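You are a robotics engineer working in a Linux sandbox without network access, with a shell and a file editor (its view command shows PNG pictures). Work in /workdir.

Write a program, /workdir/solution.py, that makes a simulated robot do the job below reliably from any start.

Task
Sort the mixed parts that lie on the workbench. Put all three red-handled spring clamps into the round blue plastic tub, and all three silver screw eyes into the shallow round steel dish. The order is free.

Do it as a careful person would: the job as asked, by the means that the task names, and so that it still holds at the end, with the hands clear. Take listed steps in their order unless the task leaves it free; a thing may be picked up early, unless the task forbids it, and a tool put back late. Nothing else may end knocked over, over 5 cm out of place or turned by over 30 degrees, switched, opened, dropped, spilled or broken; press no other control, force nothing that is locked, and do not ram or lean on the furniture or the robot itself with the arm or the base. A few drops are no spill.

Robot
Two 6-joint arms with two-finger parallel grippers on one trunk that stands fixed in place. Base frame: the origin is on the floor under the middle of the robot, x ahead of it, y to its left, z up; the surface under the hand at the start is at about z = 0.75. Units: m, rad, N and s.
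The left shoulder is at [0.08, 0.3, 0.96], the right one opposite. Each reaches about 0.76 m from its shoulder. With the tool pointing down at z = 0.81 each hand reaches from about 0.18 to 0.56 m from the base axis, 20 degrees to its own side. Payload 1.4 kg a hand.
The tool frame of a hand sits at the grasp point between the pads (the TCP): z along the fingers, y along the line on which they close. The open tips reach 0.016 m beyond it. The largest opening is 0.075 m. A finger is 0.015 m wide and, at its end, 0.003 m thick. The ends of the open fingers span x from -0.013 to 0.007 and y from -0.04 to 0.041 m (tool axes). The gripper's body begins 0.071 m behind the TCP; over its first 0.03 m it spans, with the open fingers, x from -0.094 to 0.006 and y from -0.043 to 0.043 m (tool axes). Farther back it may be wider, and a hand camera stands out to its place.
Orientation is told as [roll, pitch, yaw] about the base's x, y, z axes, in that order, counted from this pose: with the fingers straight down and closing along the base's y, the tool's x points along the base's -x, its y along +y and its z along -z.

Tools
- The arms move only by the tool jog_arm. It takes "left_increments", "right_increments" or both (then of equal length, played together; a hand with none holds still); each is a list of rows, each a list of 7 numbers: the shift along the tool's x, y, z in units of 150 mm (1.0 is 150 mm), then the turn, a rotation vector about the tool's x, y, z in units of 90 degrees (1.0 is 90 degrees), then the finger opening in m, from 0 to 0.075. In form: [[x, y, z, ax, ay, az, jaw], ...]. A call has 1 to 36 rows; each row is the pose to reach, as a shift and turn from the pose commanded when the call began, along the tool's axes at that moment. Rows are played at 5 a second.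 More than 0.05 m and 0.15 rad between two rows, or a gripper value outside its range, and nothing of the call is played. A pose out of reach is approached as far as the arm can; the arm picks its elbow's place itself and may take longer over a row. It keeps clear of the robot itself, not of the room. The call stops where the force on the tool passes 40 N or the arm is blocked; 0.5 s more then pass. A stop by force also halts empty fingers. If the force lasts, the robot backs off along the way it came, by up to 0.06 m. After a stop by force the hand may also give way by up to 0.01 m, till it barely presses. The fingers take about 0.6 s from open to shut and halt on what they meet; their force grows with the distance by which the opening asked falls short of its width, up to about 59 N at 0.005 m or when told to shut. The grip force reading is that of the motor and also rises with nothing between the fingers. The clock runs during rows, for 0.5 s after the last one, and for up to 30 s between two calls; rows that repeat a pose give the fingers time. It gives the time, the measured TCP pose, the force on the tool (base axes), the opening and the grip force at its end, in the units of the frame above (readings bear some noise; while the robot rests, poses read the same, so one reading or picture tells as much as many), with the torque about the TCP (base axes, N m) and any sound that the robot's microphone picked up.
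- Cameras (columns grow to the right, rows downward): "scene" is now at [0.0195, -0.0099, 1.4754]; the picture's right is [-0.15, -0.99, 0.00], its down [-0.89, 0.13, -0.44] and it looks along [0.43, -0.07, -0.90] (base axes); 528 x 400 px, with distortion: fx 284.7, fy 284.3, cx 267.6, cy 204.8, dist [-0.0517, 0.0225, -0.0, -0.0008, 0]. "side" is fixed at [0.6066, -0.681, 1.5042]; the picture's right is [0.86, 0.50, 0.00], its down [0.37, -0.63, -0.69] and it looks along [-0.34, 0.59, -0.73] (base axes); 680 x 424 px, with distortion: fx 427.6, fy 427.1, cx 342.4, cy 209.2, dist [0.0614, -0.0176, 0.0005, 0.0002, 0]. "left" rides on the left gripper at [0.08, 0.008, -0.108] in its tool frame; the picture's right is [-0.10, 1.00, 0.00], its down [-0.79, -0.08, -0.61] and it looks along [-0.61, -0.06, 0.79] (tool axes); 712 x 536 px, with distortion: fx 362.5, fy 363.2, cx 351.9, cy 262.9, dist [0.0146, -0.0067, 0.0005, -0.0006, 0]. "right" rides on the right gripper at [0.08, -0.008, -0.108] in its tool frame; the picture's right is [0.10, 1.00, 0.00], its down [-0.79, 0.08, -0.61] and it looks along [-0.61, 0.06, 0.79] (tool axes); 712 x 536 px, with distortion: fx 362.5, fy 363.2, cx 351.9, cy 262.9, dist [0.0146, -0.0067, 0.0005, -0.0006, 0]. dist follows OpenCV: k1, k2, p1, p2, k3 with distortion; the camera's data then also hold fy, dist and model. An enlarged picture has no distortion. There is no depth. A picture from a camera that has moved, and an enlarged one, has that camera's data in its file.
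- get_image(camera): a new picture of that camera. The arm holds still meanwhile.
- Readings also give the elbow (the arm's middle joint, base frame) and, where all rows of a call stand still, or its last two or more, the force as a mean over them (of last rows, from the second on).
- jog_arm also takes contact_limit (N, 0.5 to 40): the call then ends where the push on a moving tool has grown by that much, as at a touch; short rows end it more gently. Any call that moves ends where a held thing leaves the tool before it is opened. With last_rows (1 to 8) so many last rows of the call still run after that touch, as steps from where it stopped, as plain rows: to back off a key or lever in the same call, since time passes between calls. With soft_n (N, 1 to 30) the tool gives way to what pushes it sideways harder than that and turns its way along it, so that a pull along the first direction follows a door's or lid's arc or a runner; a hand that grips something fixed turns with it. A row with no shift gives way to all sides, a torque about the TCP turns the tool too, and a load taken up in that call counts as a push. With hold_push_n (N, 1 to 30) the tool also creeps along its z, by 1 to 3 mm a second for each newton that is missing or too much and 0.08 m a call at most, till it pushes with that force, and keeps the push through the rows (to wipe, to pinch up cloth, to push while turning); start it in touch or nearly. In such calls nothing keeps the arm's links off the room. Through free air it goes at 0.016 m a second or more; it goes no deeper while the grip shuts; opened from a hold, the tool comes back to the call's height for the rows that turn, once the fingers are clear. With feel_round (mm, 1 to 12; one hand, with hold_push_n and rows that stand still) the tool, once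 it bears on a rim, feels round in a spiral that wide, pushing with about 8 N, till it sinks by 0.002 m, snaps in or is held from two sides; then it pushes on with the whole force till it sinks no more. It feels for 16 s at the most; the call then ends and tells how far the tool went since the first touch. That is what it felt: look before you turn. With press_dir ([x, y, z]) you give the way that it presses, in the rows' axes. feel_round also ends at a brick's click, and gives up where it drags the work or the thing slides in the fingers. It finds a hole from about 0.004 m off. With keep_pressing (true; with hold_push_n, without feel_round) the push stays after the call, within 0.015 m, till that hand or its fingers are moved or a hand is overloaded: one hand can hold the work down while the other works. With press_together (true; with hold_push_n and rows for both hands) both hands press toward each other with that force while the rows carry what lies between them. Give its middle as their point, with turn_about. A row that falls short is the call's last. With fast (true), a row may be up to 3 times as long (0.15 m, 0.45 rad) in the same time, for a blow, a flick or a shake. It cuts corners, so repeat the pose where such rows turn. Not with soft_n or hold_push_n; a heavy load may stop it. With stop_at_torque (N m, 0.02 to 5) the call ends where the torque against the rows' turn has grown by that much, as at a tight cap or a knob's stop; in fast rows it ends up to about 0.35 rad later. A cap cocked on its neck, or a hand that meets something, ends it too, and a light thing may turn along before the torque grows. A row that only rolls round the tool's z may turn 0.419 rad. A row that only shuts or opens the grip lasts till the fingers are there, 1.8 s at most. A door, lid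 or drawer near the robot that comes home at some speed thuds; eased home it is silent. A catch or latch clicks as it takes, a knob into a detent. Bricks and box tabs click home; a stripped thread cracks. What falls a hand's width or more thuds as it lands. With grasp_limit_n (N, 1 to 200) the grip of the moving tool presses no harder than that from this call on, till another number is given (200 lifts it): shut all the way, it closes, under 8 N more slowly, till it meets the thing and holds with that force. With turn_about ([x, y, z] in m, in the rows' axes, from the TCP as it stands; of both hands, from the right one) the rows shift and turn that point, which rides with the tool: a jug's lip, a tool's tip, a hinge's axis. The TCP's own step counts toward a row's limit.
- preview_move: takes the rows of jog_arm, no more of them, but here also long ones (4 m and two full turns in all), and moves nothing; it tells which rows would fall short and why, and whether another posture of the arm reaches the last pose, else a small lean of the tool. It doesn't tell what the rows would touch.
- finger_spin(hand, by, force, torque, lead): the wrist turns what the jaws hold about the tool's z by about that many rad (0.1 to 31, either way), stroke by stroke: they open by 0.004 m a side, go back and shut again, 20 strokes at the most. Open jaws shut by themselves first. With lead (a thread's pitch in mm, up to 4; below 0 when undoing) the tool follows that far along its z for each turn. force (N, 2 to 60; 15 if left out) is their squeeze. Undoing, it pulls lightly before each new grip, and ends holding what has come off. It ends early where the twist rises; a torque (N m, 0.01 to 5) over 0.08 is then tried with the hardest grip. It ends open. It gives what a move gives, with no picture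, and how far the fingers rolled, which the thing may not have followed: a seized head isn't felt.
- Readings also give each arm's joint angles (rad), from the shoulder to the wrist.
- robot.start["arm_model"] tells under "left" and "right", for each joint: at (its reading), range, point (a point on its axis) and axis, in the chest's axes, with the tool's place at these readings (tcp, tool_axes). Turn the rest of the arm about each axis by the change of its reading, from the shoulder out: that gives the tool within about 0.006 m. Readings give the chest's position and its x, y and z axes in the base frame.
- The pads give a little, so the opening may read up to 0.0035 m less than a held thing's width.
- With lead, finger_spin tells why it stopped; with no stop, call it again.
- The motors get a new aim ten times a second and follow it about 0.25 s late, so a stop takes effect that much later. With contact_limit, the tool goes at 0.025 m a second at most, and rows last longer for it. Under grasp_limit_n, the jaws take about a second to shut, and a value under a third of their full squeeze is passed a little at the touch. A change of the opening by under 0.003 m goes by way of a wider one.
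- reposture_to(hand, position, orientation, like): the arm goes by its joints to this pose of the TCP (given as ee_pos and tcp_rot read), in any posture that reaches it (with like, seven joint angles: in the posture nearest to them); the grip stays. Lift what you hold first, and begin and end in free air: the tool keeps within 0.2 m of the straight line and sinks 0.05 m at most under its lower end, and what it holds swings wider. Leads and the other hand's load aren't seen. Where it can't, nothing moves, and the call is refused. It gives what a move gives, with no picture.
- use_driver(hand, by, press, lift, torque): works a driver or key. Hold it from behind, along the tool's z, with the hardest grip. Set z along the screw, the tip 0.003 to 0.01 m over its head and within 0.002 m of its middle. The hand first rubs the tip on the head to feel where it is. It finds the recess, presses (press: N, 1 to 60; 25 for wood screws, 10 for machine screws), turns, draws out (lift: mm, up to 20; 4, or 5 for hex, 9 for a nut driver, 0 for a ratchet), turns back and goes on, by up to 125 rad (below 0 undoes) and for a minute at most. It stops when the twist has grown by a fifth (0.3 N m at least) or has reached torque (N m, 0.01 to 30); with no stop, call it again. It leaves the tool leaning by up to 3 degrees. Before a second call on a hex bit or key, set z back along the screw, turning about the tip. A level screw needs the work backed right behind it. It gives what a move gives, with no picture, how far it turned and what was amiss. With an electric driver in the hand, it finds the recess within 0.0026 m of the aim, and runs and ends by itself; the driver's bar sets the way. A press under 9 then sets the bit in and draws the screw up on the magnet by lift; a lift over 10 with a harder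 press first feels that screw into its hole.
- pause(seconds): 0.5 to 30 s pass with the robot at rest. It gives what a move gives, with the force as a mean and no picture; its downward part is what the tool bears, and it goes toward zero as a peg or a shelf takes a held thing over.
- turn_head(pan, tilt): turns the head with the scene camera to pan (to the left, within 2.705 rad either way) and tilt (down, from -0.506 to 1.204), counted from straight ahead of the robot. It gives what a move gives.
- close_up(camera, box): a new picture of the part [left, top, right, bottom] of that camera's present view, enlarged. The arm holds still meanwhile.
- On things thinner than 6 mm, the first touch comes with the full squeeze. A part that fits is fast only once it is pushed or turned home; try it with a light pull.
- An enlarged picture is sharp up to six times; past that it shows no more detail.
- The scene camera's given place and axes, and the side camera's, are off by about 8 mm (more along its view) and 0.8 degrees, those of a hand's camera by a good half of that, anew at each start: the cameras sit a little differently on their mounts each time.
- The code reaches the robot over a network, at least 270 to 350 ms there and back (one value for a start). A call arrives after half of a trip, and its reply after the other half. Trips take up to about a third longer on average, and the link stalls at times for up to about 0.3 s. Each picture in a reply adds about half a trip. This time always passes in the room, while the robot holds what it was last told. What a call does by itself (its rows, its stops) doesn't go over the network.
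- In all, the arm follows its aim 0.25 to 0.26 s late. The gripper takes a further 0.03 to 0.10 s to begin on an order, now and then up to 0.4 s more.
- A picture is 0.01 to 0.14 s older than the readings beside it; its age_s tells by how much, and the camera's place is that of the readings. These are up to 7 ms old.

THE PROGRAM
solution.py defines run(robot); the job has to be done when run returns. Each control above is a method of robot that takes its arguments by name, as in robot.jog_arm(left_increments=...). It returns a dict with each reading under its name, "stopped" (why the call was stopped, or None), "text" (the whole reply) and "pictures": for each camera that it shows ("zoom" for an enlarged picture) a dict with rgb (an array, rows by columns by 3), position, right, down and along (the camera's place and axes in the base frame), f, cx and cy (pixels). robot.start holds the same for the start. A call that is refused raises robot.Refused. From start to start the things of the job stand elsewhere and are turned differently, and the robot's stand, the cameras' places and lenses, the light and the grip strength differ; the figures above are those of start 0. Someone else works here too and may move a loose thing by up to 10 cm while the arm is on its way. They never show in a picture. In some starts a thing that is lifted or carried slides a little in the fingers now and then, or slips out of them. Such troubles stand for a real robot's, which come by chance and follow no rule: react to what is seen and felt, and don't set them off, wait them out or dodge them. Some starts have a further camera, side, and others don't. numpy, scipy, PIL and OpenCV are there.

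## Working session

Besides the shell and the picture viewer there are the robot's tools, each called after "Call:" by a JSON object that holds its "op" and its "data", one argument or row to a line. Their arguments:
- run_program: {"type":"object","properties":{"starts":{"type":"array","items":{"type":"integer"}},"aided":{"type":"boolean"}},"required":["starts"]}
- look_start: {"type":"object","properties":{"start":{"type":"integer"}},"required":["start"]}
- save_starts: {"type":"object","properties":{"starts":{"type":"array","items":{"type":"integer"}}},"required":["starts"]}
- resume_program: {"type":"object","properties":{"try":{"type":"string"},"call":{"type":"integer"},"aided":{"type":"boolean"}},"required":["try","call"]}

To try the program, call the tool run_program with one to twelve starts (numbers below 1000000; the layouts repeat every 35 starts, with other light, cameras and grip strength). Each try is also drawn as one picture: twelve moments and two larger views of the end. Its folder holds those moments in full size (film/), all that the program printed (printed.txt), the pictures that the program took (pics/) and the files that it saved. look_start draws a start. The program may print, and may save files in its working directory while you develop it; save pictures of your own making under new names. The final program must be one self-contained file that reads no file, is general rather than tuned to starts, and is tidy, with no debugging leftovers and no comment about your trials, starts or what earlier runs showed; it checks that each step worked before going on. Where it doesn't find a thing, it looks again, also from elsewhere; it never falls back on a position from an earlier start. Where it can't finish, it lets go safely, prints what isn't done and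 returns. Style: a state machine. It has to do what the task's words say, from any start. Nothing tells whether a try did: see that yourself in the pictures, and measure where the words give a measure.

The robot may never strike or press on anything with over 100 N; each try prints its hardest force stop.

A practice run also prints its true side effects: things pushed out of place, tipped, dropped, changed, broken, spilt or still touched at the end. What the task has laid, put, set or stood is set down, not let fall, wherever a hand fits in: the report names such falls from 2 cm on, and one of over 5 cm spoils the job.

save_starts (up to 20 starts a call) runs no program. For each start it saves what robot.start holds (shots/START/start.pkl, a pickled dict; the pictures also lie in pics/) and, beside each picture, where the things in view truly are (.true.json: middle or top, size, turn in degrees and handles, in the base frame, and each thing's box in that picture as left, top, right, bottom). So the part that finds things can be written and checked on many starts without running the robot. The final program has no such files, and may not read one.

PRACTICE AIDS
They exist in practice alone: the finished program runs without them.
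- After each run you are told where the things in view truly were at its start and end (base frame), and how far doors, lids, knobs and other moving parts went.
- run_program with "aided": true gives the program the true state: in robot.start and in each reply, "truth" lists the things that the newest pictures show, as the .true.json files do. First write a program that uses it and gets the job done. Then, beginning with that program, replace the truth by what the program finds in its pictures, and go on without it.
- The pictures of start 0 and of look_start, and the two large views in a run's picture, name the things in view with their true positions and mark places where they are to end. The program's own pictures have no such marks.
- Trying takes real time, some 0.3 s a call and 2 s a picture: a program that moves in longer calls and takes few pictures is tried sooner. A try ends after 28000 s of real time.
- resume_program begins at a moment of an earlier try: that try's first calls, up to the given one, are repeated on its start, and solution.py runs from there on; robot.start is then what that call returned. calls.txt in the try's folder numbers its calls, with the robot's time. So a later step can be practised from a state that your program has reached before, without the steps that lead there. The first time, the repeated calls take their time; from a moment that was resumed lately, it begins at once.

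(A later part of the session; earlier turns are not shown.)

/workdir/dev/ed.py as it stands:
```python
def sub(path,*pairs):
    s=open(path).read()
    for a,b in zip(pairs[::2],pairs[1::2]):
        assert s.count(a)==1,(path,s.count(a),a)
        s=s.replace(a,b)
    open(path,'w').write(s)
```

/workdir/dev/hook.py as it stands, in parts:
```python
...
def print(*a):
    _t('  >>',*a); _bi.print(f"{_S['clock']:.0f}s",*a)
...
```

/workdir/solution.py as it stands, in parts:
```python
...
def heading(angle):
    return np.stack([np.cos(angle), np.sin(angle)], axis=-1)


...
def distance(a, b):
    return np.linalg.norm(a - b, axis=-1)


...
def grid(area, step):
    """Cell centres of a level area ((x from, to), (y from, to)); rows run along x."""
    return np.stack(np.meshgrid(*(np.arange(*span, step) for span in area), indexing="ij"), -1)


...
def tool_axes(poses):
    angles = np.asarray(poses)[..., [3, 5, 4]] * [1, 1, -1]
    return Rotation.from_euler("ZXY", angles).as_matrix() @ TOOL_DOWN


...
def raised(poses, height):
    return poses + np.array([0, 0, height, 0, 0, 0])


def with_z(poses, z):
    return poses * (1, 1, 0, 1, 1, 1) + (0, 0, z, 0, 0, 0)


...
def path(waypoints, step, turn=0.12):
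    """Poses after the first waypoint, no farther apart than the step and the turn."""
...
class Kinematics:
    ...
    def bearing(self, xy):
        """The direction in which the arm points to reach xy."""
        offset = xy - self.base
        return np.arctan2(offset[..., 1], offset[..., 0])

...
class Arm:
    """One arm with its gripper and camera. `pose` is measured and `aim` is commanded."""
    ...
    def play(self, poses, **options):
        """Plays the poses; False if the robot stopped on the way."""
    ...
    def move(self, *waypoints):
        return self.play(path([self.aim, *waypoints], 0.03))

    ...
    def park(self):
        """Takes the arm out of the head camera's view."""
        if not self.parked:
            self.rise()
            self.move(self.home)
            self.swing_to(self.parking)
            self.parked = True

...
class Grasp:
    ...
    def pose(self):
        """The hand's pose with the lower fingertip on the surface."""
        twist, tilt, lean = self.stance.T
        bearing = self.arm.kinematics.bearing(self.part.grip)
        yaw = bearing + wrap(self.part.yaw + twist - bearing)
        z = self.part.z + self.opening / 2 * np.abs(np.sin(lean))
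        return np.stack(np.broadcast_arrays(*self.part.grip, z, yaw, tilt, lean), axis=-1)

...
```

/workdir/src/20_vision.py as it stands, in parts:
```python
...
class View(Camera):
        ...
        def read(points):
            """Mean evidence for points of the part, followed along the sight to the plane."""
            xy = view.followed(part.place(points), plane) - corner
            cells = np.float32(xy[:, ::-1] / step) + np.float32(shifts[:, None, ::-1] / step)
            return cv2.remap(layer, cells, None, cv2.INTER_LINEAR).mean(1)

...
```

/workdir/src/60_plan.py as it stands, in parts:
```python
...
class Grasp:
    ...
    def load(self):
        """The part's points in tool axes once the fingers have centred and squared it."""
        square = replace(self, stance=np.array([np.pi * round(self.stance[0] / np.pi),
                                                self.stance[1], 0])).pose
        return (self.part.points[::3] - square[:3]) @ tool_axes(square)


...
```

```bash
cd /workdir; python - <<'E'
import pickle,numpy as np
np.set_printoptions(linewidth=200,suppress=True)
o=pickle.load(open('runs/006_start4/out.pkl','rb'))
for e in o:
    if e[0] in('look','hover','settle','pause','down','home'): print(e[0],e[1][0],*[(np.array(x)*1000).round() if np.ndim(x) else x for x in e[2:]])
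E
```

```text
home r [ 2.  1. -1. -9. -6.  3.]
look r [ 1. -1.  1. -1.  9. -7.]
hover r [1. 1. 3. 2. 0. 0.] True
settle r [ -3.   2.  -3.  -2. -12.   7.] [ -2.   1.  -4.  -2. -10.  10.]
settle r [-0.  0. -1. -3. -5.  2.] [ 1. -1. -1.  0.  2.  3.]
settle r [ 0. -0. -1.  4. -2.  2.] [ 2. -1. -0.  3.  7.  1.]
settle r [ 1.  0. -1.  2.  0.  0.] [ 2. -1.  1. -1.  9. -1.]
settle r [ 0. -0. -1. -2.  0.  0.] [ 1. -1.  1. -3.  9. -1.]
pause r [ 0. -0. -1. -2.  0.  1.]
down r [ 3. -1.  6. -1. 16. -5.] True
pause r [ 2. -1.  6. -3. 16. -5.]
home r [ -1.   0.  -3.   4. -13.   2.]
look r [-1. -0.  2.  3. -4.  5.]
hover r [ 2.  2.  4.  0.  5. 10.] True
settle r [ -5.  -2.  -4.  -3.  -4. -14.] [ -4.  -4.  -5.  -5.  -0. -15.]
settle r [-0. -1. -1. -2.  1. -2.] [ 1. -2. -1. -1.  4. -1.]
settle r [ 0. -1. -0. -1.  3.  0.] [ 1. -1. -1.  1.  3.  1.]
settle r [ 0. -1. -0. -1.  1.  0.] [ 1.  0. -0.  2. -0.  1.]
settle r [ 1. -0. -0. -1.  3.  0.] [ 0.  1. -0.  3. -1.  1.]
pause r [ 1. -0. -0. -1.  3.  0.]
down r [ 3.  0.  5.  6.  3. 10.] True
pause r [ 2. -0.  4.  4.  3. 10.]
home r [ 2. -1. -2. -9. -2. -5.]
look r [ 3.  0.  3. -3. -2. -7.]
hover r [-1. -0.  1. -0. -2. -2.] True
settle r [-5.  3. -3. -1. -1. 14.] [-2.  4. -3.  2.  4. 13.]
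settle r [ 1.  1.  1.  0. -1.  2.] [ 3.  1.  0.  3.  5. -1.]
settle r [ 3. -0.  1. -3.  5. -5.] [ 2.  0. -1.  3.  6. -3.]
settle r [ 0.  1. -1.  3.  3.  2.] [-1.  0. -2.  5.  1.  2.]
settle r [-1.  0. -1.  2.  3.  3.] [-2. -0. -1.  2. -2. -0.]
pause r [-1.  0. -1.  2.  3.  3.]
down r [  1.   0.   3.   2.  -1. -11.] True
pause r [  1.   0.   3.   2.  -1. -11.]
home r [-2. -1. -3.  2. -9.  3.]
home l [  2.  -1.  -0.   6.  -2. -12.]
look l [ -0.  -2.   2. -11.   2.  -7.]
hover l [ 2. -1.  2.  4.  4.  0.] True
settle l [-1.  1. -1.  4. -0.  0.] [-2.  3. -4.  9. -4.  6.]
settle l [-1.  1. -1.  5. -2.  0.] [-1.  2. -3.  5. -4.  6.]
settle l [-1.  1. -1.  4. -2.  2.] [ 0.  1. -2. -0. -2.  6.]
settle l [ 0.  1. -1.  2.  0.  2.] [ 2.  0. -1. -4.  0.  4.]
settle l [ 0.  0. -1.  0.  2.  0.] [ 2. -1. -1. -7.  0.  2.]
pause l [ 0.  0. -1.  0.  0.  0.]
down l [3. 0. 3. 0. 8. 0.] True
pause l [ 3.  0.  3. -1.  7.  0.]
home l [ 1.  2. -3. 15. -4.  7.]
look l [-0.  1.  2.  7.  1.  7.]
hover l [ 2.  1.  3. -6.  0.  5.] True
settle l [ -2.   2.  -2.   2.  -2. -11.] [ -2.  -1.  -4.   1.   4. -13.]
settle l [ 1. -1. -2. -1.  3.  0.] [ 0. -3. -2. -1.  6. -2.]
settle l [-1. -1. -3.  0.  1. -6.] [-1. -2. -0. -0.  3. -2.]
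settle l [-2.  0. -3.  2. -1. -8.] [-0. -1.  3. -1.  2.  4.]
settle l [-1. -1. -1.  0. -1. -7.] [ 2. -1.  5. -3.  3. 12.]
pause l [-1. -1. -1.  0. -1. -7.]
down l [ 4. -1. 11. -1. 12. 23.] True
pause l [ 4. -1. 11. -1. 12. 23.]
home l [ 2. -2. -1. -7.  3. -4.]
look l [  0.  -1.   3. -11.   0.  -3.]
hover l [ 3.  0.  0. 14. -1. -5.] True
settle l [-2.  2. -3.  6. -1.  7.] [-2.  1. -3. -2.  1. 10.]
settle l [-1.  1. -2.  2.  0.  7.] [ 0. -1. -1. -7.  2.  3.]
settle l [-1. -1. -1. -5.  0.  7.] [ 1. -2.  1. -9.  2. -4.]
settle l [ 0. -0. -1. -4.  1.  3.] [  2.  -1.   2.  -4.   2. -11.]
settle l [ 1. -1.  0. -4. -2. -4.] [  2.  -1.   3.   0.   1. -14.]
pause l [ 1. -1.  0. -2. -2. -4.]
down l [  3.   1.   5.   0.   6. -17.] True
pause l [  3.   1.   5.   0.   6. -17.]
home l [ -1.   2.  -4.  13. -11.   7.]
```

```bash
cd /workdir; python - <<'E'
import re
for run in ('007_start1','007_start10'):
    s=open(f'runs/{run}/trace.txt').read()
    s=re.sub(r'\{"(left|right) joints allow[^\]]*\]',r'{',s)
    s=re.sub(r"stopped in row (\d+) \((left|right) hand\): the force on the tool changed by as much",r'STOP\1',s)
    s=re.sub(r"'STOP.*|, 'stopped in row.*",'',s); s=s.replace("{'contact_limit': ","cl").replace('np.float64','')
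    open(f'runs/{run}/t2.txt','w').write(s)
E
grep -n "plan_grasp.*clamp" runs/007_start10/t2.txt | head -8; grep -n ">>" runs/007_start10/t2.txt | awk -F'>>' '{print $2}' | sort | uniq -c; grep -n "find_vessel ('tub', '" runs/007_start10/t2.txt | awk '{print $1,$4,$5,$6}' | tr '\n' ' '
```

```text
13:     plan_grasp ('r', 'clamp[375 -235]y-0.55 s0.83', ('[372 -234 750]/-0.55 0.10 0.00', [0.0, 0.1, 0.0], 0.05, (0.14))) 0.4s
15:     plan_grasp ('l', 'clamp[375 -235]y-0.55 s0.83', ('[372 -234 750]/-0.55 0.70 0.00', [0.0, 0.7, 0.0], 0.05, (0.9))) 0.2s
27:     plan_grasp ('r', 'clamp[358 -231]y-0.59 s0.83', ('[355 -230 750]/-0.59 0.10 0.00', [0.0, 0.1, 0.0], 0.05, (0.17))) 0.3s
271:     plan_grasp ('r', 'clamp[422 44]y0.79 s0.74', ('[419 42 750]/0.79 0.22 0.00', [0.0, 0.22, 0.0], 0.05, (0.12))) 0.2s
273:     plan_grasp ('l', 'clamp[422 44]y0.79 s0.74', ('[419 42 750]/0.79 0.10 0.00', [0.0, 0.1, 0.0], 0.05, (0.24))) 0.2s
285:     plan_grasp ('r', 'clamp[404 47]y0.75 s0.75', ('[402 44 754]/0.75 0.22 -0.15', [0.0, 0.22, -0.15], 0.05, (0.6))) 0.4s
551:     plan_grasp ('r', 'clamp[472 -192]y-3.06 s0.77', ('[475 -192 750]/0.09 0.10 0.00', [3.14, 0.1, 0.0], 0.05, (0.21))) 0.3s
553:     plan_grasp ('l', 'clamp[472 -192]y-3.06 s0.77', ('[475 -192 754]/-0.41 0.70 -0.15', [2.64, 0.7, -0.15], 0.05, (3.63))) 0.4s
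      1  0 of 3 spring clamps are in the tub
      1  1 of 3 screw eyes are in the dish
      1  screw eye 1 is in the dish
     51  screw eye: it met something on the way down
      2  screw eye: the fingers didn't come to stand astride it
      3  screw eye: the hand met something on the way down
     23  spring clamp: it met something on the way down
      1  spring clamp: the fingers didn't come to stand astride it
      1  spring clamp: the fingertips didn't find the surface
      3  spring clamp: the hand met something on the way down
8: '[497 -65 837]') 22: '[488 -70 835]') 45: '[484 -63 827]') 85: '[497 -65 837]') 210: '[497 -65 836]') 266: '[497 -65 837]') 280: '[488 -66 823]') 295: '[498 -65 836]') 409: '[497 -65 836]') 518: '[497 -65 836]') 546: '[497 -65 837]') 560: '[488 -70 847]') 583: '[485 -63 827]') 597: '[486 -65 836]') 612: '[485 -64 835]') 624: '[485 -64 835]') 639: '[485 -64 835]') 665: '[497 -65 837]') 679: '[482 -81 852]') 703: '[484 -63 828]') 720: '[486 -65 836]') 732: '[485 -65 835]') 745: '[485 -64 835]') 759: '[486 -65 835]') 786: '[497 -65 836]') 839: '[497 -65 837]') 868: '[497 -65 836]') 936: '[489 -21 840]') 950: '[495 -31 831]') 980: '[479 -21 832]') 994: '[480 -20 832]') 1008: '[480 -21 835]') 1019: '[480 -22 835]') 1031: '[481 -21 835]') 1054: '[489 -21 840]') 1178: '[489 -21 840]') 1235: '[489 -21 840]') 1268: '[489 -21 840]') 1392: '[489 -21 840]') 1525: '[489 -21 840]') 1667: '[489 -21 840]') 1700: '[489 -21 840]') 1819: '[489 -21 840]') 1833: '[490 -18 842]') 1948: '[489 -21 840]') 1985: '[489 -21 840]') 2062: '[489 -21 840]') 2211: '[489 -21 840]') 2262: '[479 -20 827]') 2274: '[480 -21 836]') 2287: '[479 -22 835]') 2301: '[480 -21 835]') 2312: '[480 -21 835]') 
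```

```bash
cd /workdir; sed -n '18,70p' runs/007_start10/t2.txt | cut -c1-170; echo ......; sed -n '872,936p' runs/007_start10/t2.txt | cut -c1-170
```

```text
  10 26.5 rep r n0 [321 -300 939]/0.01 0.10 0.00 F [1 -0 -1] w74.9   
  11 preview_move  log#15 {'every row is in reach': ''}
  12 28.7 jog r n5 [358 -229 876]/-0.55 0.09 -0.00 F [-2 -2 -0] w74.9   {}
  13 get_image right log#17 
     find_vessel ('tub', '[488 -70 835]') 0.0s
     find_vessel ('dish', '[542 -36 792]') 0.0s
     find_parts clamp[358 -231]y-0.59 s0.83 clamp[453 -192]y-3.07 s0.42 0.4s
     find_vessel ('tub', None) 0.0s
     find_vessel ('dish', None) 0.0s
     plan_grasp ('r', 'clamp[358 -231]y-0.59 s0.83', ('[355 -230 750]/-0.59 0.10 0.00', [0.0, 0.1, 0.0], 0.05, (0.17))) 0.3s
== descend t=29 right pose [358 -230 876]/-0.55 0.09 -0.00 aim [362 -227 875]/-0.55 0.10 0.00 herr 0.0
  14 31.6 jog r n1 [346 -223 873]/-0.58 0.09 -0.00 F [4 1 1] w50.1   {}
  15 36.3 jog r n19 [357 -226 786]/-0.60 0.11 0.01 F [1 0 3] w50.1 cl8}  {}
  16 get_image right log#25 
     find_parts clamp[359 -236]y-0.59 s0.79 clampU[424 -195]y-0.09 s0.31 0.3s
  17 38.2 jog r n1 [356 -234 780]/-0.60 0.11 0.01 F [-1 2 3] w50.1   {}
  18 40.7 jog r n13 [358 -234 751]/-0.60 0.11 0.01 F [-0 0 0] w50.1 cl5} stopped in row 8 (right hand): the force on the tool changed by as muc {
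  19 42.2 jog r n8 [357 -233 751]/-0.59 0.11 0.01 F [-0 -0 0] w50.1 cl5} stopped in row 3 (right hand): the force on the tool changed by as muc {
  20 get_image right log#30 
     find_parts clamp[359 -236]y-0.58 s0.73 0.2s
== grip t=42 right pose [356 -234 750]/-0.59 0.11 0.01 aim [355 -237 750]/-0.60 0.11 0.00 herr 1.3
  21 44.4 jog r n2 [357 -234 751]/-0.59 0.11 0.01 F [1 -0 -1] w17.4   {, 'heard': 'thud'}
  22 46.4 jog r n6 [354 -235 871]/-0.59 0.10 0.00 F [-1 -1 -2] w17.4   {}
== carry t=46 right pose [354 -235 870]/-0.59 0.10 0.00 aim [355 -237 875]/-0.60 0.11 0.00 herr 1.3
     plan_release ('[464 -70 793]/0.52 0.46 0.00', (4.72)) 4.3s
  23 54.3 jog r n13 [465 -73 880]/0.51 0.46 0.00 F [-4 -3 -1] w17.4   {}
  24 get_image right log#35 
     find_vessel ('tub', '[484 -63 827]') 0.1s
     plan_release None 4.8s
== set_aside t=54 right pose [464 -73 887]/0.51 0.46 0.00 aim [464 -70 883]/0.52 0.46 0.00 herr -6.5
     plan_release ('[405 35 750]/0.77 0.22 0.00', (0.56)) 0.3s
  25 61.8 jog r n5 [407 36 873]/0.77 0.24 -0.00 F [-10 -9 -3] w17.5   {}
== lower t=62 right pose [407 36 880]/0.77 0.24 -0.00 aim [405 35 875]/0.77 0.22 0.00 herr -6.5
  26 62.9 jog r n1 [407 36 873]/0.77 0.24 0.00 F [-4 -5 -2] w17.5   {}
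  27 63.9 jog r n1 [406 36 872]/0.77 0.23 0.00 F [3 1 1] w17.5   {}
  28 66.0 jog r n20 [406 34 857]/0.77 0.23 0.00 F [-8 -8 -1] w17.5 cl5} stopped in row 6 (right hand): the force on the tool changed by as muc {
  29 67.2 jog r n18 [405 34 857]/0.77 0.23 0.00 F [-4 -2 -1] w17.4 cl5} stopped in row 2 (right hand): the force on the tool changed by as muc {
  >> spring clamp: it met something on the way down
  30 68.3 jog r n1 [404 34 866]/0.77 0.22 0.00 F [-4 -4 -2] w17.4   {}
== set_aside t=68 right pose [404 34 873]/0.77 0.22 0.00 aim [403 34 875]/0.77 0.22 0.00 herr -6.5
     plan_release ('[405 35 750]/0.77 0.22 0.00', (0.56)) 2.6s
  31 71.9 jog r n1 [407 36 872]/0.77 0.24 0.00 F [-4 -4 -1] w17.4   {}
== lower t=72 right pose [407 36 879]/0.77 0.24 0.00 aim [405 35 875]/0.77 0.22 0.00 herr -6.5
  32 72.9 jog r n1 [407 36 872]/0.77 0.24 0.00 F [-4 -4 -2] w17.4   {}
  33 74.0 jog r n1 [406 35 870]/0.77 0.23 0.00 F [2 1 1] w17.4   {}
  34 75.9 jog r n20 [405 35 858]/0.77 0.23 0.00 F [3 2 1] w17.4 cl5} stopped in row 5 (right hand): the force on the tool changed by as muc {
  35 77.2 jog r n18 [406 35 858]/0.77 0.23 0.00 F [0 0 0] w17.4 cl5} stopped in row 2 (right hand): the force on the tool changed by as muc {
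  >> spring clamp: it met something on the way down
  36 78.2 jog r n1 [404 33 863]/0.77 0.22 0.00 F [-2 -3 -2] w17.4   {}
== set_aside t=78 right pose [404 33 870]/0.77 0.22 0.00 aim [403 34 875]/0.77 0.22 0.00 herr -6.5
     plan_release ('[405 35 750]/0.77 0.22 0.00', (0.56)) 4.4s
  37 83.7 jog r n1 [408 36 872]/0.77 0.23 0.00 F [-1 -1 -0] w17.4   {}
== lower t=84 right pose [408 36 878]/0.77 0.23 0.00 aim [405 35 875]/0.77 0.22 0.00 herr -6.5
......
== choose t=811 right pose [130 -549 980]/-1.30 0.01 0.00 aim [130 -550 980]/-1.30 0.00 0.00 herr -4.5
     plan_grasp ('r', 'clampU[421 -185]y-3.02 s1.07', ('[421 -185 750]/-0.13 0.10 0.00', [2.89, 0.1, 0.0], 0.05, (0.4))) 0.2s
     plan_release ('[504 -62 770]/0.49 0.34 0.00', (1.74)) 0.4s
     plan_grasp ('l', 'clampU[421 -185]y-3.02 s1.07', ('[421 -185 750]/-0.13 0.70 0.00', [2.89, 0.7, 0.0], 0.05, (1.19))) 0.2s
     plan_release ('[514 -78 778]/-0.69 0.58 0.00', (2.43)) 0.7s
== approach t=811 right pose [130 -549 980]/-1.30 0.01 0.00 aim [130 -550 980]/-1.30 0.00 0.00 herr -4.5
  493 817.4 rep r n0 [321 -300 935]/0.00 0.10 0.00 F [5 -1 1] w50.1   
  494 preview_move  log#643 {'every row is in reach': ''}
  495 819.8 jog r n6 [408 -183 873]/-0.13 0.10 0.00 F [-7 -2 -1] w74.9   {}
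  496 get_image right log#645 
     find_vessel ('tub', None) 0.0s
     find_vessel ('dish', None) 0.1s
     find_parts clampU[405 -182]y-3.05 s1.08 clampU[532 -210]y-0.15 s0.49 0.3s
     find_vessel ('tub', None) 0.0s
     find_vessel ('dish', None) 0.0s
     plan_grasp ('r', 'clampU[405 -182]y-3.05 s1.08', ('[405 -182 750]/-0.16 0.10 0.00', [2.89, 0.1, 0.0], 0.05, (0.42))) 0.3s
== descend t=820 right pose [408 -182 878]/-0.12 0.10 0.01 aim [408 -183 875]/-0.13 0.10 0.00 herr -4.5
  497 822.7 jog r n1 [393 -181 866]/-0.15 0.08 0.00 F [5 1 1] w50.1   {}
  498 827.3 jog r n19 [409 -179 785]/-0.16 0.12 0.01 F [0 0 3] w50.1 cl8}  {}
  499 get_image right log#653 
     find_parts clampU[427 -189]y-0.08 s1.17 0.2s
  500 833.6 jog r n24 [421 -187 768]/2.40 0.12 0.00 F [3 2 -1] w50.1   {'right hand out of reach, approached as far as the arm can': 'row 23 (row 23: joint 6 at its end (
  501 834.7 jog r n1 [421 -186 768]/2.41 0.11 0.00 F [2 2 -0] w50.1   {'right hand out of reach, approached as far as the arm can': 'row 1 (row 1: joint 6 at its end (1 i
  502 835.7 jog r n4 [421 -186 768]/2.41 0.11 0.00 F [3 1 -2] w50.1   {'right hand out of reach, approached as far as the arm can': 'row 1 (row 1: joint 6 at its end (1 i
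  503 836.7 jog r n4 [420 -186 768]/2.41 0.12 0.00 F [-0 -0 -1] w50.1   {'right hand out of reach, approached as far as the arm can': 'row 1 (row 1: joint 6 at its end (1
  504 837.9 jog r n4 [420 -185 768]/2.41 0.11 0.01 F [1 -1 -1] w50.1   {'right hand out of reach, approached as far as the arm can': 'row 1 (row 1: joint 6 at its end (1 
  505 840.4 jog r n11 [419 -188 748]/2.41 0.10 0.00 F [0 1 1] w50.1 cl5} stopped in row 8 (right hand): the force on the tool changed by as muc {
  506 841.9 jog r n3 [419 -187 748]/2.41 0.10 0.00 F [1 -0 0] w50.1 cl5} stopped in row 3 (right hand): the force on the tool changed by as muc {
  507 get_image right log#662 
     find_parts clampU[421 -191]y2.52 s0.90 clampU[431 -195]y2.99 s0.67 0.2s
  508 843.7 jog r n1 [412 -190 752]/2.41 0.11 0.03 F [0 -1 -3] w50.1   {}
  509 849.4 jog r n24 [417 -193 764]/-0.39 0.12 -0.00 F [4 1 -2] w50.1   {}
  510 851.0 jog r n4 [417 -193 764]/-0.86 0.12 -0.01 F [4 1 -2] w50.1   {}
  511 852.0 jog r n1 [418 -198 764]/-0.87 0.12 -0.01 F [2 1 -2] w50.1   {}
  512 853.3 jog r n1 [425 -201 769]/-0.87 0.12 0.00 F [-3 -0 0] w50.1   {}
  513 854.4 jog r n1 [436 -198 762]/-0.87 0.12 0.00 F [-6 -1 2] w50.1   {}
  514 856.1 jog r n10 [437 -196 752]/-0.86 0.12 -0.01 F [2 0 1] w50.1 cl5} stopped in row 5 (right hand): the force on the tool changed by as muc {
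  515 857.5 jog r n7 [437 -196 752]/-0.86 0.12 -0.01 F [1 -0 0] w50.1 cl5} stopped in row 2 (right hand): the force on the tool changed by as muc {
  516 get_image right log#672 
     find_parts clamp[409 -189]y3.11 s0.77 0.1s
  517 859.2 jog r n1 [435 -196 758]/-0.87 0.12 -0.01 F [5 1 -2] w50.1   {}
  518 861.1 jog r n5 [447 -175 772]/-0.30 0.14 -0.01 F [-4 -2 0] w50.1   {}
  519 862.4 jog r n2 [435 -139 766]/-0.29 0.13 -0.00 F [-4 -2 2] w50.1   {}
  520 863.6 jog r n2 [382 -112 756]/-0.29 0.12 -0.01 F [7 4 -3] w50.1   {}
  521 865.0 jog r n3 [304 -141 766]/-0.29 0.11 -0.01 F [5 2 -4] w50.1   {}
  522 869.5 jog r n24 [273 -207 739]/-0.30 0.12 -0.01 F [3 2 -1] w50.1 cl5}  {'right hand out of reach, approached as far as the arm can': "row 18 (row 18: the arm would 
  523 870.6 jog r n2 [273 -207 739]/-0.30 0.12 -0.01 F [3 3 -1] w50.1 cl5}  {'right hand out of reach, approached as far as the arm can': "row 1 (row 1: the arm would mee
  524 get_image right log#681 
     find_parts clampU[337 -138]y0.30 s0.50 0.2s
  525 872.4 jog r n1 [270 -209 748]/-0.29 0.12 -0.01 F [1 3 -4] w50.1   {}
  526 874.3 jog r n5 [287 -351 754]/-0.30 0.13 -0.01 F [-4 2 1] w50.1   {}
  527 876.5 jog r n7 [444 -481 758]/-0.29 0.13 -0.01 F [-8 5 1] w50.1   {}
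  528 878.1 jog r n10 [550 -473 750]/-0.29 0.12 -0.00 F [2 -1 0] w50.1   {'right hand out of reach, approached as far as the arm can': "row 4 (row 4: the arm can't take t
  529 879.1 jog r n11 [559 -475 753]/-0.29 0.15 -0.00 F [1 -1 -2] w50.0   {'right hand out of reach, approached as far as the arm can': "row 1 (row 1: the arm can't take 
  530 880.8 jog r n24 [557 -473 761]/-0.29 0.15 -0.00 F [-4 1 1] w50.0 cl5} stopped in row 2 (right hand): the force on the tool changed by as muc {'right hand out of rea
  531 882.0 jog r n24 [556 -472 758]/-0.29 0.14 -0.00 F [0 -1 -0] w50.0 cl5}  {'right hand out of reach, approached as far as the arm can': "row 1 (row 1: the arm can't t
  532 883.0 jog r n24 [558 -472 760]/-0.29 0.15 -0.00 F [-2 1 2] w50.0 cl5}  {'right hand out of reach, approached as far as the arm can': "row 1 (row 1: the arm can't ta
  533 884.2 jog r n17 [559 -471 761]/-0.29 0.15 -0.00 F [-2 -0 1] w50.0 cl5}  {'right hand out of reach, approached as far as the arm can': "row 1 (row 1: the arm can't t
  >> spring clamp: the fingertips didn't find the surface
== survey t=884 right pose [559 -471 772]/-0.29 0.15 -0.00 aim [461 680 693]/1.32 0.12 0.00 herr -11.0
  534 885.5 jog r n7 [551 -468 773]/-0.29 0.13 -0.00 F [0 0 -2] w50.0   {'right hand out of reach, approached as far as the arm can': "row 2 (row 2: the arm can't take th
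  535 889.0 jog r n24 [210 -406 796]/-0.76 0.13 0.00 F [3 -1 -0] w50.0   {'right hand out of reach, approached as far as the arm can': "row 13 (row 13: the arm would meet
  536 890.0 jog r n10 [210 -406 796]/-0.76 0.13 0.00 F [2 -1 -1] w50.0   {'right hand out of reach, approached as far as the arm can': "row 1 (row 1: the arm would meet t
  537 891.7 rep r n0 [130 -548 968]/-1.30 -0.00 -0.01 F [-1 5 -3] w50.0   
     find_vessel ('tub', '[489 -21 840]') 0.1s
```

```bash
cd /workdir
cat > dev/e6.py <<'E'

import pickle
def run(robot):
    out=[]; f=lambda a:np.round(np.array(a)*1000).astype(int).tolist()
    arms={h:Arm(robot,h) for h in ('right','left')}
    T=robot.start['truth']; things=np.array([t['centre'][:2] for t in T if t['name'] not in('workbench','bench','foam pad') and 'centre' in t and t['centre'][2]>.7])
    foam=[t for t in T if t['name']=='foam pad'][0]; fx=min(c[0] for c in foam['corners'])
    lines=[]
    for h,a in arms.items():
        s=1 if h=='left' else -1
        for target in ((fx-.25,.3*s),(fx-.08,.25*s)):
            sp=grid(((fx-.27,fx-.05),(0.1,.42) if s>0 else(-.40,-.1)),.01).reshape(-1,2)
            sp=sp[distance(sp[:,None],things).min(1)>.085]
            sp=sp[distance(sp[:,None],np.array([t['centre'][:2] for t in T if 'tub' in t['name'] or 'dish' in t['name']])).min(1)>.15]
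            if not len(sp): continue
            xy=sp[distance(sp,np.array(target)).argmin()]
            g=np.array([*xy,.75,a.kinematics.bearing(xy),.15,0]); a.opening=.036
            a.move(with_z(g,.875)); a.play(path([a.aim,raised(g,.03)],.01)); lines.append(f'{h} {xy.round(2)} hover {f(a.pose-a.aim)}')
            for n,rows,up in ((2,16,.012),(2,8,.012),(4,8,.012),(1,10,.03)):
                p0=a.pose; down=(np.array([0,0,-1.])@tool_axes(a.aim)).tolist()
                r=robot.jog_arm(**a.rows([a.aim]*rows),hold_push_n=n,press_dir=down); a.read(r); p1=a.pose
                ex={k:v for k,v in r.items() if not k.startswith(('left','right','chest','head','truth','text','pictures'))}
                a.read(robot.pause(seconds=1)); p2=a.pose; a.aim=np.r_[a.aim[:2],a.pose[2],a.aim[3:]]
                a.play(path([a.aim,raised(a.aim,up)],.006))
                lines.append(f'   n{n} moved {f(p1-p0)} z {f(p1[2])} F {r[h+"_ft_force"]} then {f(p2-p1)[:3]} up{f(up)} {f(a.pose-p2)[:3]} {ex}')
            a.move(with_z(a.aim,.875)); a.aim=a.pose
        # position control at far reach, free air
        xy=a.kinematics.base+.52*heading(-.3*s); g=np.array([*xy,.875,-.3*s,.4,0]); a.move(with_z(a.aim,.95),with_z(g,.95))
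        for rep in range(3):
            a.play(path([a.aim,with_z(g,.915)],.008)); e=[f(a.pose-with_z(g,.915))[:3]]
            for i in range(2):
                er=with_z(g,.915)-a.pose; er[2:]=0; a.play(np.linspace(a.aim,a.aim+.7*er,4)[1:]); e.append(f(a.pose-with_z(g,.915))[:3])
            a.play(path([a.aim,raised(a.aim,g[2]-a.pose[2])],.008)); e.append(('down',f(a.pose-g)[:3]))
            for i in range(2):
                er=g-a.pose; er[3:]=0; a.play(np.linspace(a.aim,a.aim+.7*er,4)[1:]); e.append(f(a.pose-g)[:3])
            lines.append(f'   far {e}'); a.move(with_z(g,.96))
        a.park()
    open('out.txt','w').write('\n'.join(lines)+'\n')
E
cat src/*.py dev/e6.py > solution.py; python -c "import solution"
```

```text
(no output)
```

Call:
{"op": "run_program", "data": {
  "starts": [1,10,5],
  "aided": true
}}

```text
start 1: the program crashed; ended at 0 s after 0 calls; force stops 0; side effects: none; picture: runs/008_start1/film.png
truly, at the start (base frame, m): spring clamp middle [0.466, -0.099, 0.756], turned 94.0 degrees; nut tub middle [0.559, -0.155, 0.792], turned -107.0 degrees; spring clamp middle [0.571, -0.396, 0.756], turned 51.0 degrees; spring clamp middle [0.514, -0.312, 0.756], turned 153.0 degrees; screw eye middle [0.465, 0.304, 0.753], turned -85.0 degrees; steel parts dish middle [0.543, 0.086, 0.771], turned -10.0 degrees; screw eye middle [0.379, 0.026, 0.753], turned 9.0 degrees; screw eye middle [0.553, 0.225, 0.753], turned 7.0 degrees; clamp lever middle [0.481, -0.097, 0.756], turned to -0.0 degrees (shut 0.0, open 27.0); clamp lever middle [0.52, -0.297, 0.756], turned to -0.0 degrees (shut 0.0, open 27.0); clamp lever middle [0.584, -0.406, 0.756], turned to -0.0 degrees (shut 0.0, open 27.0)
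truly, at the end (base frame, m): spring clamp middle [0.466, -0.099, 0.756], turned 94.0 degrees; nut tub middle [0.559, -0.155, 0.792], turned -107.0 degrees; spring clamp middle [0.571, -0.396, 0.756], turned 51.0 degrees; spring clamp middle [0.514, -0.312, 0.756], turned 153.0 degrees; screw eye middle [0.465, 0.304, 0.753], turned -85.0 degrees; steel parts dish middle [0.543, 0.086, 0.771], turned -10.0 degrees; screw eye middle [0.379, 0.026, 0.753], turned 9.0 degrees; screw eye middle [0.553, 0.225, 0.753], turned 7.0 degrees; clamp lever middle [0.481, -0.097, 0.756], turned to -0.0 degrees (shut 0.0, open 27.0); clamp lever middle [0.52, -0.297, 0.756], turned to -0.0 degrees (shut 0.0, open 27.0); clamp lever middle [0.584, -0.406, 0.756], turned to -0.0 degrees (shut 0.0, open 27.0)
truly, parts that move: clamp lever turns from 0 (shut) to 27 (open) degrees: -0 at the start, -0 to -0 on the way, -0 at the end; clamp lever turns from 0 (shut) to 27 (open) degrees: -0 at the start, -0 to -0 on the way, -0 at the end; clamp lever turns from 0 (shut) to 27 (open) degrees: -0 at the start, -0 to -0 on the way, -0 at the end
Traceback (most recent call last):
  File "solution.py", line 1359, in run
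    foam=[t for t in T if t['name']=='foam pad'][0]; fx=min(c[0] for c in foam['corners'])
         ~~~~~~~~~~~~~~~~~~~~~~~~~~~~~~~~~~~~~~~^^^
IndexError: list index out of range

start 10: the program crashed; ended at 0 s after 0 calls; force stops 0; side effects: none; picture: runs/008_start10/film.png
truly, at the start (base frame, m): spring clamp middle [0.365, -0.229, 0.756], turned -32.0 degrees; nut tub middle [0.487, -0.067, 0.792], turned -38.0 degrees; spring clamp middle [0.574, -0.216, 0.756], turned -162.0 degrees; spring clamp middle [0.464, -0.202, 0.756], turned -174.0 degrees; screw eye middle [0.492, 0.222, 0.753], turned -155.0 degrees; steel parts dish middle [0.53, 0.1, 0.771], turned -90.0 degrees; screw eye middle [0.405, 0.202, 0.753], turned -81.0 degrees; screw eye middle [0.421, 0.324, 0.753], turned 144.0 degrees; clamp lever middle [0.357, -0.243, 0.756], turned to -0.0 degrees (shut 0.0, open 27.0); clamp lever middle [0.461, -0.187, 0.756], turned to -0.0 degrees (shut 0.0, open 27.0); clamp lever middle [0.569, -0.201, 0.756], turned to -0.0 degrees (shut 0.0, open 27.0)
truly, at the end (base frame, m): spring clamp middle [0.365, -0.229, 0.756], turned -32.0 degrees; nut tub middle [0.487, -0.067, 0.792], turned -38.0 degrees; spring clamp middle [0.574, -0.216, 0.756], turned -162.0 degrees; spring clamp middle [0.464, -0.202, 0.756], turned -174.0 degrees; screw eye middle [0.492, 0.222, 0.753], turned -155.0 degrees; steel parts dish middle [0.53, 0.1, 0.771], turned -90.0 degrees; screw eye middle [0.405, 0.202, 0.753], turned -81.0 degrees; screw eye middle [0.421, 0.324, 0.753], turned 144.0 degrees; clamp lever middle [0.357, -0.243, 0.756], turned to -0.0 degrees (shut 0.0, open 27.0); clamp lever middle [0.461, -0.187, 0.756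], turned to -0.0 degrees (shut 0.0, open 27.0); clamp lever middle [0.569, -0.201, 0.756], turned to -0.0 degrees (shut 0.0, open 27.0)
truly, parts that move: clamp lever turns from 0 (shut) to 27 (open) degrees: -0 at the start, -0 to -0 on the way, -0 at the end; clamp lever turns from 0 (shut) to 27 (open) degrees: -0 at the start, -0 to -0 on the way, -0 at the end; clamp lever turns from 0 (shut) to 27 (open) degrees: -0 at the start, -0 to -0 on the way, -0 at the end
Traceback (most recent call last):
  File "solution.py", line 1359, in run
    foam=[t for t in T if t['name']=='foam pad'][0]; fx=min(c[0] for c in foam['corners'])
         ~~~~~~~~~~~~~~~~~~~~~~~~~~~~~~~~~~~~~~~^^^
IndexError: list index out of range

start 5: the program crashed; ended at 0 s after 0 calls; force stops 0; side effects: none; picture: runs/008_start5/film.png
truly, at the start (base frame, m): spring clamp middle [0.314, -0.294, 0.756], turned 137.0 degrees; nut tub middle [0.418, -0.241, 0.792], turned -11.0 degrees; spring clamp middle [0.451, -0.467, 0.756], turned -66.0 degrees; spring clamp middle [0.376, -0.383, 0.756], turned -161.0 degrees; screw eye middle [0.449, 0.141, 0.753], turned 118.0 degrees; steel parts dish middle [0.445, -0.002, 0.771], turned -4.0 degrees; screw eye middle [0.29, -0.095, 0.753], turned 18.0 degrees; screw eye middle [0.334, 0.279, 0.753], turned 23.0 degrees; clamp lever middle [0.324, -0.282, 0.756], turned to -0.0 degrees (shut 0.0, open 27.0); clamp lever middle [0.37, -0.368, 0.756], turned to -0.0 degrees (shut 0.0, open 27.0); clamp tray middle [0.562, 0.31, 0.766], turned -90.0 degrees; clamp lever middle [0.437, -0.474, 0.756], turned to -0.0 degrees (shut 0.0, open 27.0); eye tray middle [0.562, 0.465, 0.766], turned -90.0 degrees
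truly, at the end (base frame, m): spring clamp middle [0.314, -0.294, 0.756], turned 137.0 degrees; nut tub middle [0.418, -0.241, 0.792], turned -11.0 degrees; spring clamp middle [0.451, -0.467, 0.756], turned -66.0 degrees; spring clamp middle [0.376, -0.383, 0.756], turned -161.0 degrees; screw eye middle [0.449, 0.141, 0.753], turned 118.0 degrees; steel parts dish middle [0.445, -0.002, 0.771], turned -4.0 degrees; screw eye middle [0.29, -0.095, 0.753], turned 18.0 degrees; screw eye middle [0.334, 0.279, 0.753], turned 23.0 degrees; clamp lever middle [0.324, -0.282, 0.756], turned to -0.0 degrees (shut 0.0, open 27.0); clamp lever middle [0.37, -0.368, 0.756], turned to -0.0 degrees (shut 0.0, open 27.0); clamp tray middle [0.562, 0.31, 0.766], turned -90.0 degrees; clamp lever middle [0.437, -0.474, 0.756], turned to -0.0 degrees (shut 0.0, open 27.0); eye tray middle [0.562, 0.465, 0.766], turned -90.0 degrees
truly, parts that move: clamp lever turns from 0 (shut) to 27 (open) degrees: -0 at the start, -0 to -0 on the way, -0 at the end; clamp lever turns from 0 (shut) to 27 (open) degrees: -0 at the start, -0 to -0 on the way, -0 at the end; clamp lever turns from 0 (shut) to 27 (open) degrees: -0 at the start, -0 to -0 on the way, -0 at the end
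Traceback (most recent call last):
  File "solution.py", line 1359, in run
    foam=[t for t in T if t['name']=='foam pad'][0]; fx=min(c[0] for c in foam['corners'])
         ~~~~~~~~~~~~~~~~~~~~~~~~~~~~~~~~~~~~~~~^^^
IndexError: list index out of range
```

```bash
cd /workdir; for s in 1 10 5; do echo "-- $s"; cat runs/008_start$s/out.txt | cut -c1-200; done
```

```text
-- 1
-- 10
-- 5cat: runs/008_start1/out.txt: No such file or directory
cat: runs/008_start10/out.txt: No such file or directory
cat: runs/008_start5/out.txt: No such file or directory
```

```bash
cd /workdir; python - <<'E'
import sys; sys.path.insert(0,'dev')
from ed import sub
sub('dev/e6.py',"foam=[t for t in T if t['name']=='foam pad'][0]; fx=min(c[0] for c in foam['corners'])","fx=[t for t in T if 'dish' in t['name']][0]['centre'][0]+.095",
"    open('out.txt','w').write('\\n'.join(lines)+'\\n')","        open('out.txt','w').write('\\n'.join(lines)+'\\n')")
E
cat src/*.py dev/e6.py > solution.py; python -c "import solution"
```

```text
(no output)
```

Call:
{"op": "run_program", "data": {
  "starts": [1,10],
  "aided": true
}}

```text
start 1: the program crashed; ended at 192 s after 94 calls; force stops 0; side effects: none; picture: runs/009_start1/film.png
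truly, at the start (base frame, m): spring clamp middle [0.466, -0.099, 0.756], turned 94.0 degrees; nut tub middle [0.559, -0.155, 0.792], turned -107.0 degrees; spring clamp middle [0.571, -0.396, 0.756], turned 51.0 degrees; spring clamp middle [0.514, -0.312, 0.756], turned 153.0 degrees; screw eye middle [0.465, 0.304, 0.753], turned -85.0 degrees; steel parts dish middle [0.543, 0.086, 0.771], turned -10.0 degrees; screw eye middle [0.379, 0.026, 0.753], turned 9.0 degrees; screw eye middle [0.553, 0.225, 0.753], turned 7.0 degrees; clamp lever middle [0.481, -0.097, 0.756], turned to -0.0 degrees (shut 0.0, open 27.0); clamp lever middle [0.52, -0.297, 0.756], turned to -0.0 degrees (shut 0.0, open 27.0); clamp lever middle [0.584, -0.406, 0.756], turned to -0.0 degrees (shut 0.0, open 27.0)
truly, at the end (base frame, m): spring clamp middle [0.466, -0.099, 0.756], turned 94.0 degrees; nut tub middle [0.559, -0.155, 0.792], turned -107.0 degrees; spring clamp middle [0.571, -0.396, 0.756], turned 51.0 degrees; spring clamp middle [0.514, -0.312, 0.756], turned 153.0 degrees; screw eye middle [0.465, 0.304, 0.753], turned -85.0 degrees; steel parts dish middle [0.543, 0.086, 0.771], turned -10.0 degrees; screw eye middle [0.379, 0.026, 0.753], turned 9.0 degrees; screw eye middle [0.553, 0.225, 0.753], turned 7.0 degrees; eye tray middle [0.662, 0.515, 0.766], turned -90.0 degrees; clamp tray middle [0.662, 0.36, 0.766], turned -90.0 degrees
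truly, parts that move: clamp lever turns from 0 (shut) to 27 (open) degrees: -0 at the start, -0 to -0 on the way, -0 at the end; clamp lever turns from 0 (shut) to 27 (open) degrees: -0 at the start, -0 to -0 on the way, -0 at the end; clamp lever turns from 0 (shut) to 27 (open) degrees: -0 at the start, -0 to -0 on the way, -0 at the end; capture button slides from 0 (shut) to 2 (open) mm: -0 at the start, -0 to -0 on the way, -0 at the end; clamp lever turns from 0 (shut) to 27 (open) degrees: -0 at the start, -0 to -0 on the way, -0 at the end
Traceback (most recent call last):
  File "solution.py", line 1384, in run
    er=with_z(g,.915)-a.pose; er[2:]=0; a.play(np.linspace(a.aim,a.aim+.7*er,4)[1:]); e.append(f(a.pose-with_z(g,.915))[:3])
                                        ~~~~~~^^^^^^^^^^^^^^^^^^^^^^^^^^^^^^^^^^^^^^
  File "solution.py", line 658, in play
    reply = self.robot.jog_arm(**self.rows(piece), **options)
Refused: row 1 steps farther than a row can; nothing moved

start 10: the program crashed; ended at 186 s after 94 calls; force stops 0; side effects: none; picture: runs/009_start10/film.png
truly, at the start (base frame, m): spring clamp middle [0.365, -0.229, 0.756], turned -32.0 degrees; nut tub middle [0.487, -0.067, 0.792], turned -38.0 degrees; spring clamp middle [0.574, -0.216, 0.756], turned -162.0 degrees; spring clamp middle [0.464, -0.202, 0.756], turned -174.0 degrees; screw eye middle [0.492, 0.222, 0.753], turned -155.0 degrees; steel parts dish middle [0.53, 0.1, 0.771], turned -90.0 degrees; screw eye middle [0.405, 0.202, 0.753], turned -81.0 degrees; screw eye middle [0.421, 0.324, 0.753], turned 144.0 degrees; clamp lever middle [0.357, -0.243, 0.756], turned to -0.0 degrees (shut 0.0, open 27.0); clamp lever middle [0.461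, -0.187, 0.756], turned to -0.0 degrees (shut 0.0, open 27.0); clamp lever middle [0.569, -0.201, 0.756], turned to -0.0 degrees (shut 0.0, open 27.0)
truly, at the end (base frame, m): spring clamp middle [0.365, -0.229, 0.756], turned -32.0 degrees; nut tub middle [0.487, -0.067, 0.792], turned -38.0 degrees; spring clamp middle [0.574, -0.216, 0.756], turned -162.0 degrees; spring clamp middle [0.464, -0.202, 0.756], turned -174.0 degrees; screw eye middle [0.492, 0.222, 0.753], turned -155.0 degrees; steel parts dish middle [0.53, 0.1, 0.771], turned -90.0 degrees; screw eye middle [0.405, 0.202, 0.753], turned -81.0 degrees; screw eye middle [0.421, 0.324, 0.753], turned 144.0 degrees; clamp tray middle [0.662, 0.41, 0.766], turned -90.0 degrees; eye tray middle [0.662, 0.565, 0.766], turned -90.0 degrees
truly, parts that move: clamp lever turns from 0 (shut) to 27 (open) degrees: -0 at the start, -0 to -0 on the way, -0 at the end; clamp lever turns from 0 (shut) to 27 (open) degrees: -0 at the start, -0 to -0 on the way, -0 at the end; clamp lever turns from 0 (shut) to 27 (open) degrees: -0 at the start, -0 to -0 on the way, -0 at the end; capture button slides from 0 (shut) to 2 (open) mm: -0 at the start, -0 to -0 on the way, -0 at the end
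Traceback (most recent call last):
  File "solution.py", line 1384, in run
    er=with_z(g,.915)-a.pose; er[2:]=0; a.play(np.linspace(a.aim,a.aim+.7*er,4)[1:]); e.append(f(a.pose-with_z(g,.915))[:3])
                                        ~~~~~~^^^^^^^^^^^^^^^^^^^^^^^^^^^^^^^^^^^^^^
  File "solution.py", line 658, in play
    reply = self.robot.jog_arm(**self.rows(piece), **options)
Refused: row 1 steps farther than a row can; nothing moved
```

```bash
cd /workdir; for s in 1 10; do echo "-- $s"; cat runs/009_start$s/out.txt | cut -c1-330; done
```

```text
-- 1
right [ 0.39 -0.3 ] hover [1, 1, 4, 6, 5, 7]
   n2 moved [0, -1, -30, -1, -1, 0] z 754 F [0.4, -0.2, 1.9] then [0, 0, 0] up12 [-7, 0, 3] {'stopped': None, 'clock': 9.8}
   n2 moved [7, 0, -5, 0, 21, 0] z 752 F [-1.2, 1.1, 2.9] then [0, 0, 0] up12 [-6, 0, 4] {'stopped': None, 'clock': 15.8}
   n4 moved [6, 0, -5, 0, 25, 0] z 751 F [-0.8, -0.4, 6.5] then [0, 0, 0] up12 [0, 0, 1] {'stopped': None, 'clock': 21.8}
   n1 moved [-1, 0, -1, 0, -6, 0] z 751 F [-1.9, 0.0, 4.4] then [0, 0, 0] up30 [-6, 0, 19] {'stopped': None, 'clock': 28.2}
right [ 0.44 -0.25] hover [9, 0, 10, -8, 30, 0]
   n2 moved [1, 1, -39, 2, 0, 0] z 751 F [-2.8, -1.2, 2.5] then [0, -1, 0] up12 [-5, -1, 1] {'stopped': None, 'clock': 42.6}
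   n2 moved [5, 1, -1, 0, 17, 0] z 751 F [1.1, -0.8, 4.4] then [0, 0, 0] up12 [0, 0, 1] {'stopped': None, 'clock': 48.5}
   n4 moved [0, -1, -1, 0, -2, 0] z 751 F [-1.4, 0.9, 6.4] then [0, 0, 0] up12 [0, 1, 1] {'stopped': None, 'clock': 54.5}
   n1 moved [0, 0, -1, 0, 0, 0] z 751 F [-0.5, 0.5, 4.8] then [0, 0, 0] up30 [-7, 0, 15] {'stopped': None, 'clock': 60.8}
   far [[0, -1, 0], [0, 0, 0], [0, 0, 1], ('down', [2, 0, 3]), [0, 0, -3], [0, 0, -2]]
   far [[0, 1, 1], [0, 0, 0], [0, 0, 0], ('down', [1, 0, 2]), [0, -1, 0], [0, 0, -1]]
   far [[0, 0, 0], [0, 0, 1], [0, 0, 1], ('down', [0, 0, 2]), [-1, -1, -1], [-1, -1, -1]]
-- 10
right [ 0.4  -0.32] hover [1, 0, 4, -1, 9, -8]
   n2 moved [0, 0, -31, 0, 2, 0] z 754 F [-0.1, 0.2, 1.4] then [0, 0, 0] up12 [-7, 1, 2] {'stopped': None, 'clock': 9.9}
   n2 moved [7, -1, -5, -2, 26, -1] z 751 F [-0.3, 0.0, 2.3] then [0, 0, 0] up12 [-6, 1, 2] {'stopped': None, 'clock': 15.7}
   n4 moved [7, -1, -2, 0, 27, 0] z 751 F [-1.9, 1.0, 7.1] then [0, 0, 0] up12 [0, 1, 0] {'stopped': None, 'clock': 21.4}
   n1 moved [-1, 0, 0, -1, -3, 0] z 751 F [-0.2, -0.3, 4.5] then [0, 0, 0] up30 [-6, 0, 18] {'stopped': None, 'clock': 27.5}
right [ 0.52 -0.28] hover [7, 1, 15, -2, 28, 0]
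   n2 moved [0, -1, -44, 0, -4, 0] z 751 F [-3.0, -0.9, 4.3] then [0, 0, 0] up12 [0, -1, 1] {'stopped': None, 'clock': 41.8}
   n2 moved [0, 0, -1, 0, 0, 0] z 751 F [-1.9, -0.8, 5.4] then [0, 0, 0] up12 [0, 1, 1] {'stopped': None, 'clock': 47.5}
   n4 moved [0, 0, -1, 0, 0, 0] z 751 F [-1.8, 0.4, 5.4] then [0, 0, 0] up12 [0, 0, 1] {'stopped': None, 'clock': 53.2}
   n1 moved [0, 0, 0, 0, 0, 0] z 751 F [0.5, 0.5, 4.3] then [0, 0, 0] up30 [-8, 0, 9] {'stopped': None, 'clock': 59.3}
   far [[0, 0, 2], [0, 0, 2], [0, 0, 2], ('down', [2, 0, 5]), [-1, -1, -3], [0, 0, -1]]
   far [[1, 1, 3], [1, 0, 3], [-1, 0, 3], ('down', [0, 0, 4]), [1, 0, 3], [1, 0, 0]]
   far [[0, 0, 2], [0, 0, 2], [0, 0, 2], ('down', [1, 0, 4]), [1, 0, 2], [0, 0, 1]]
```

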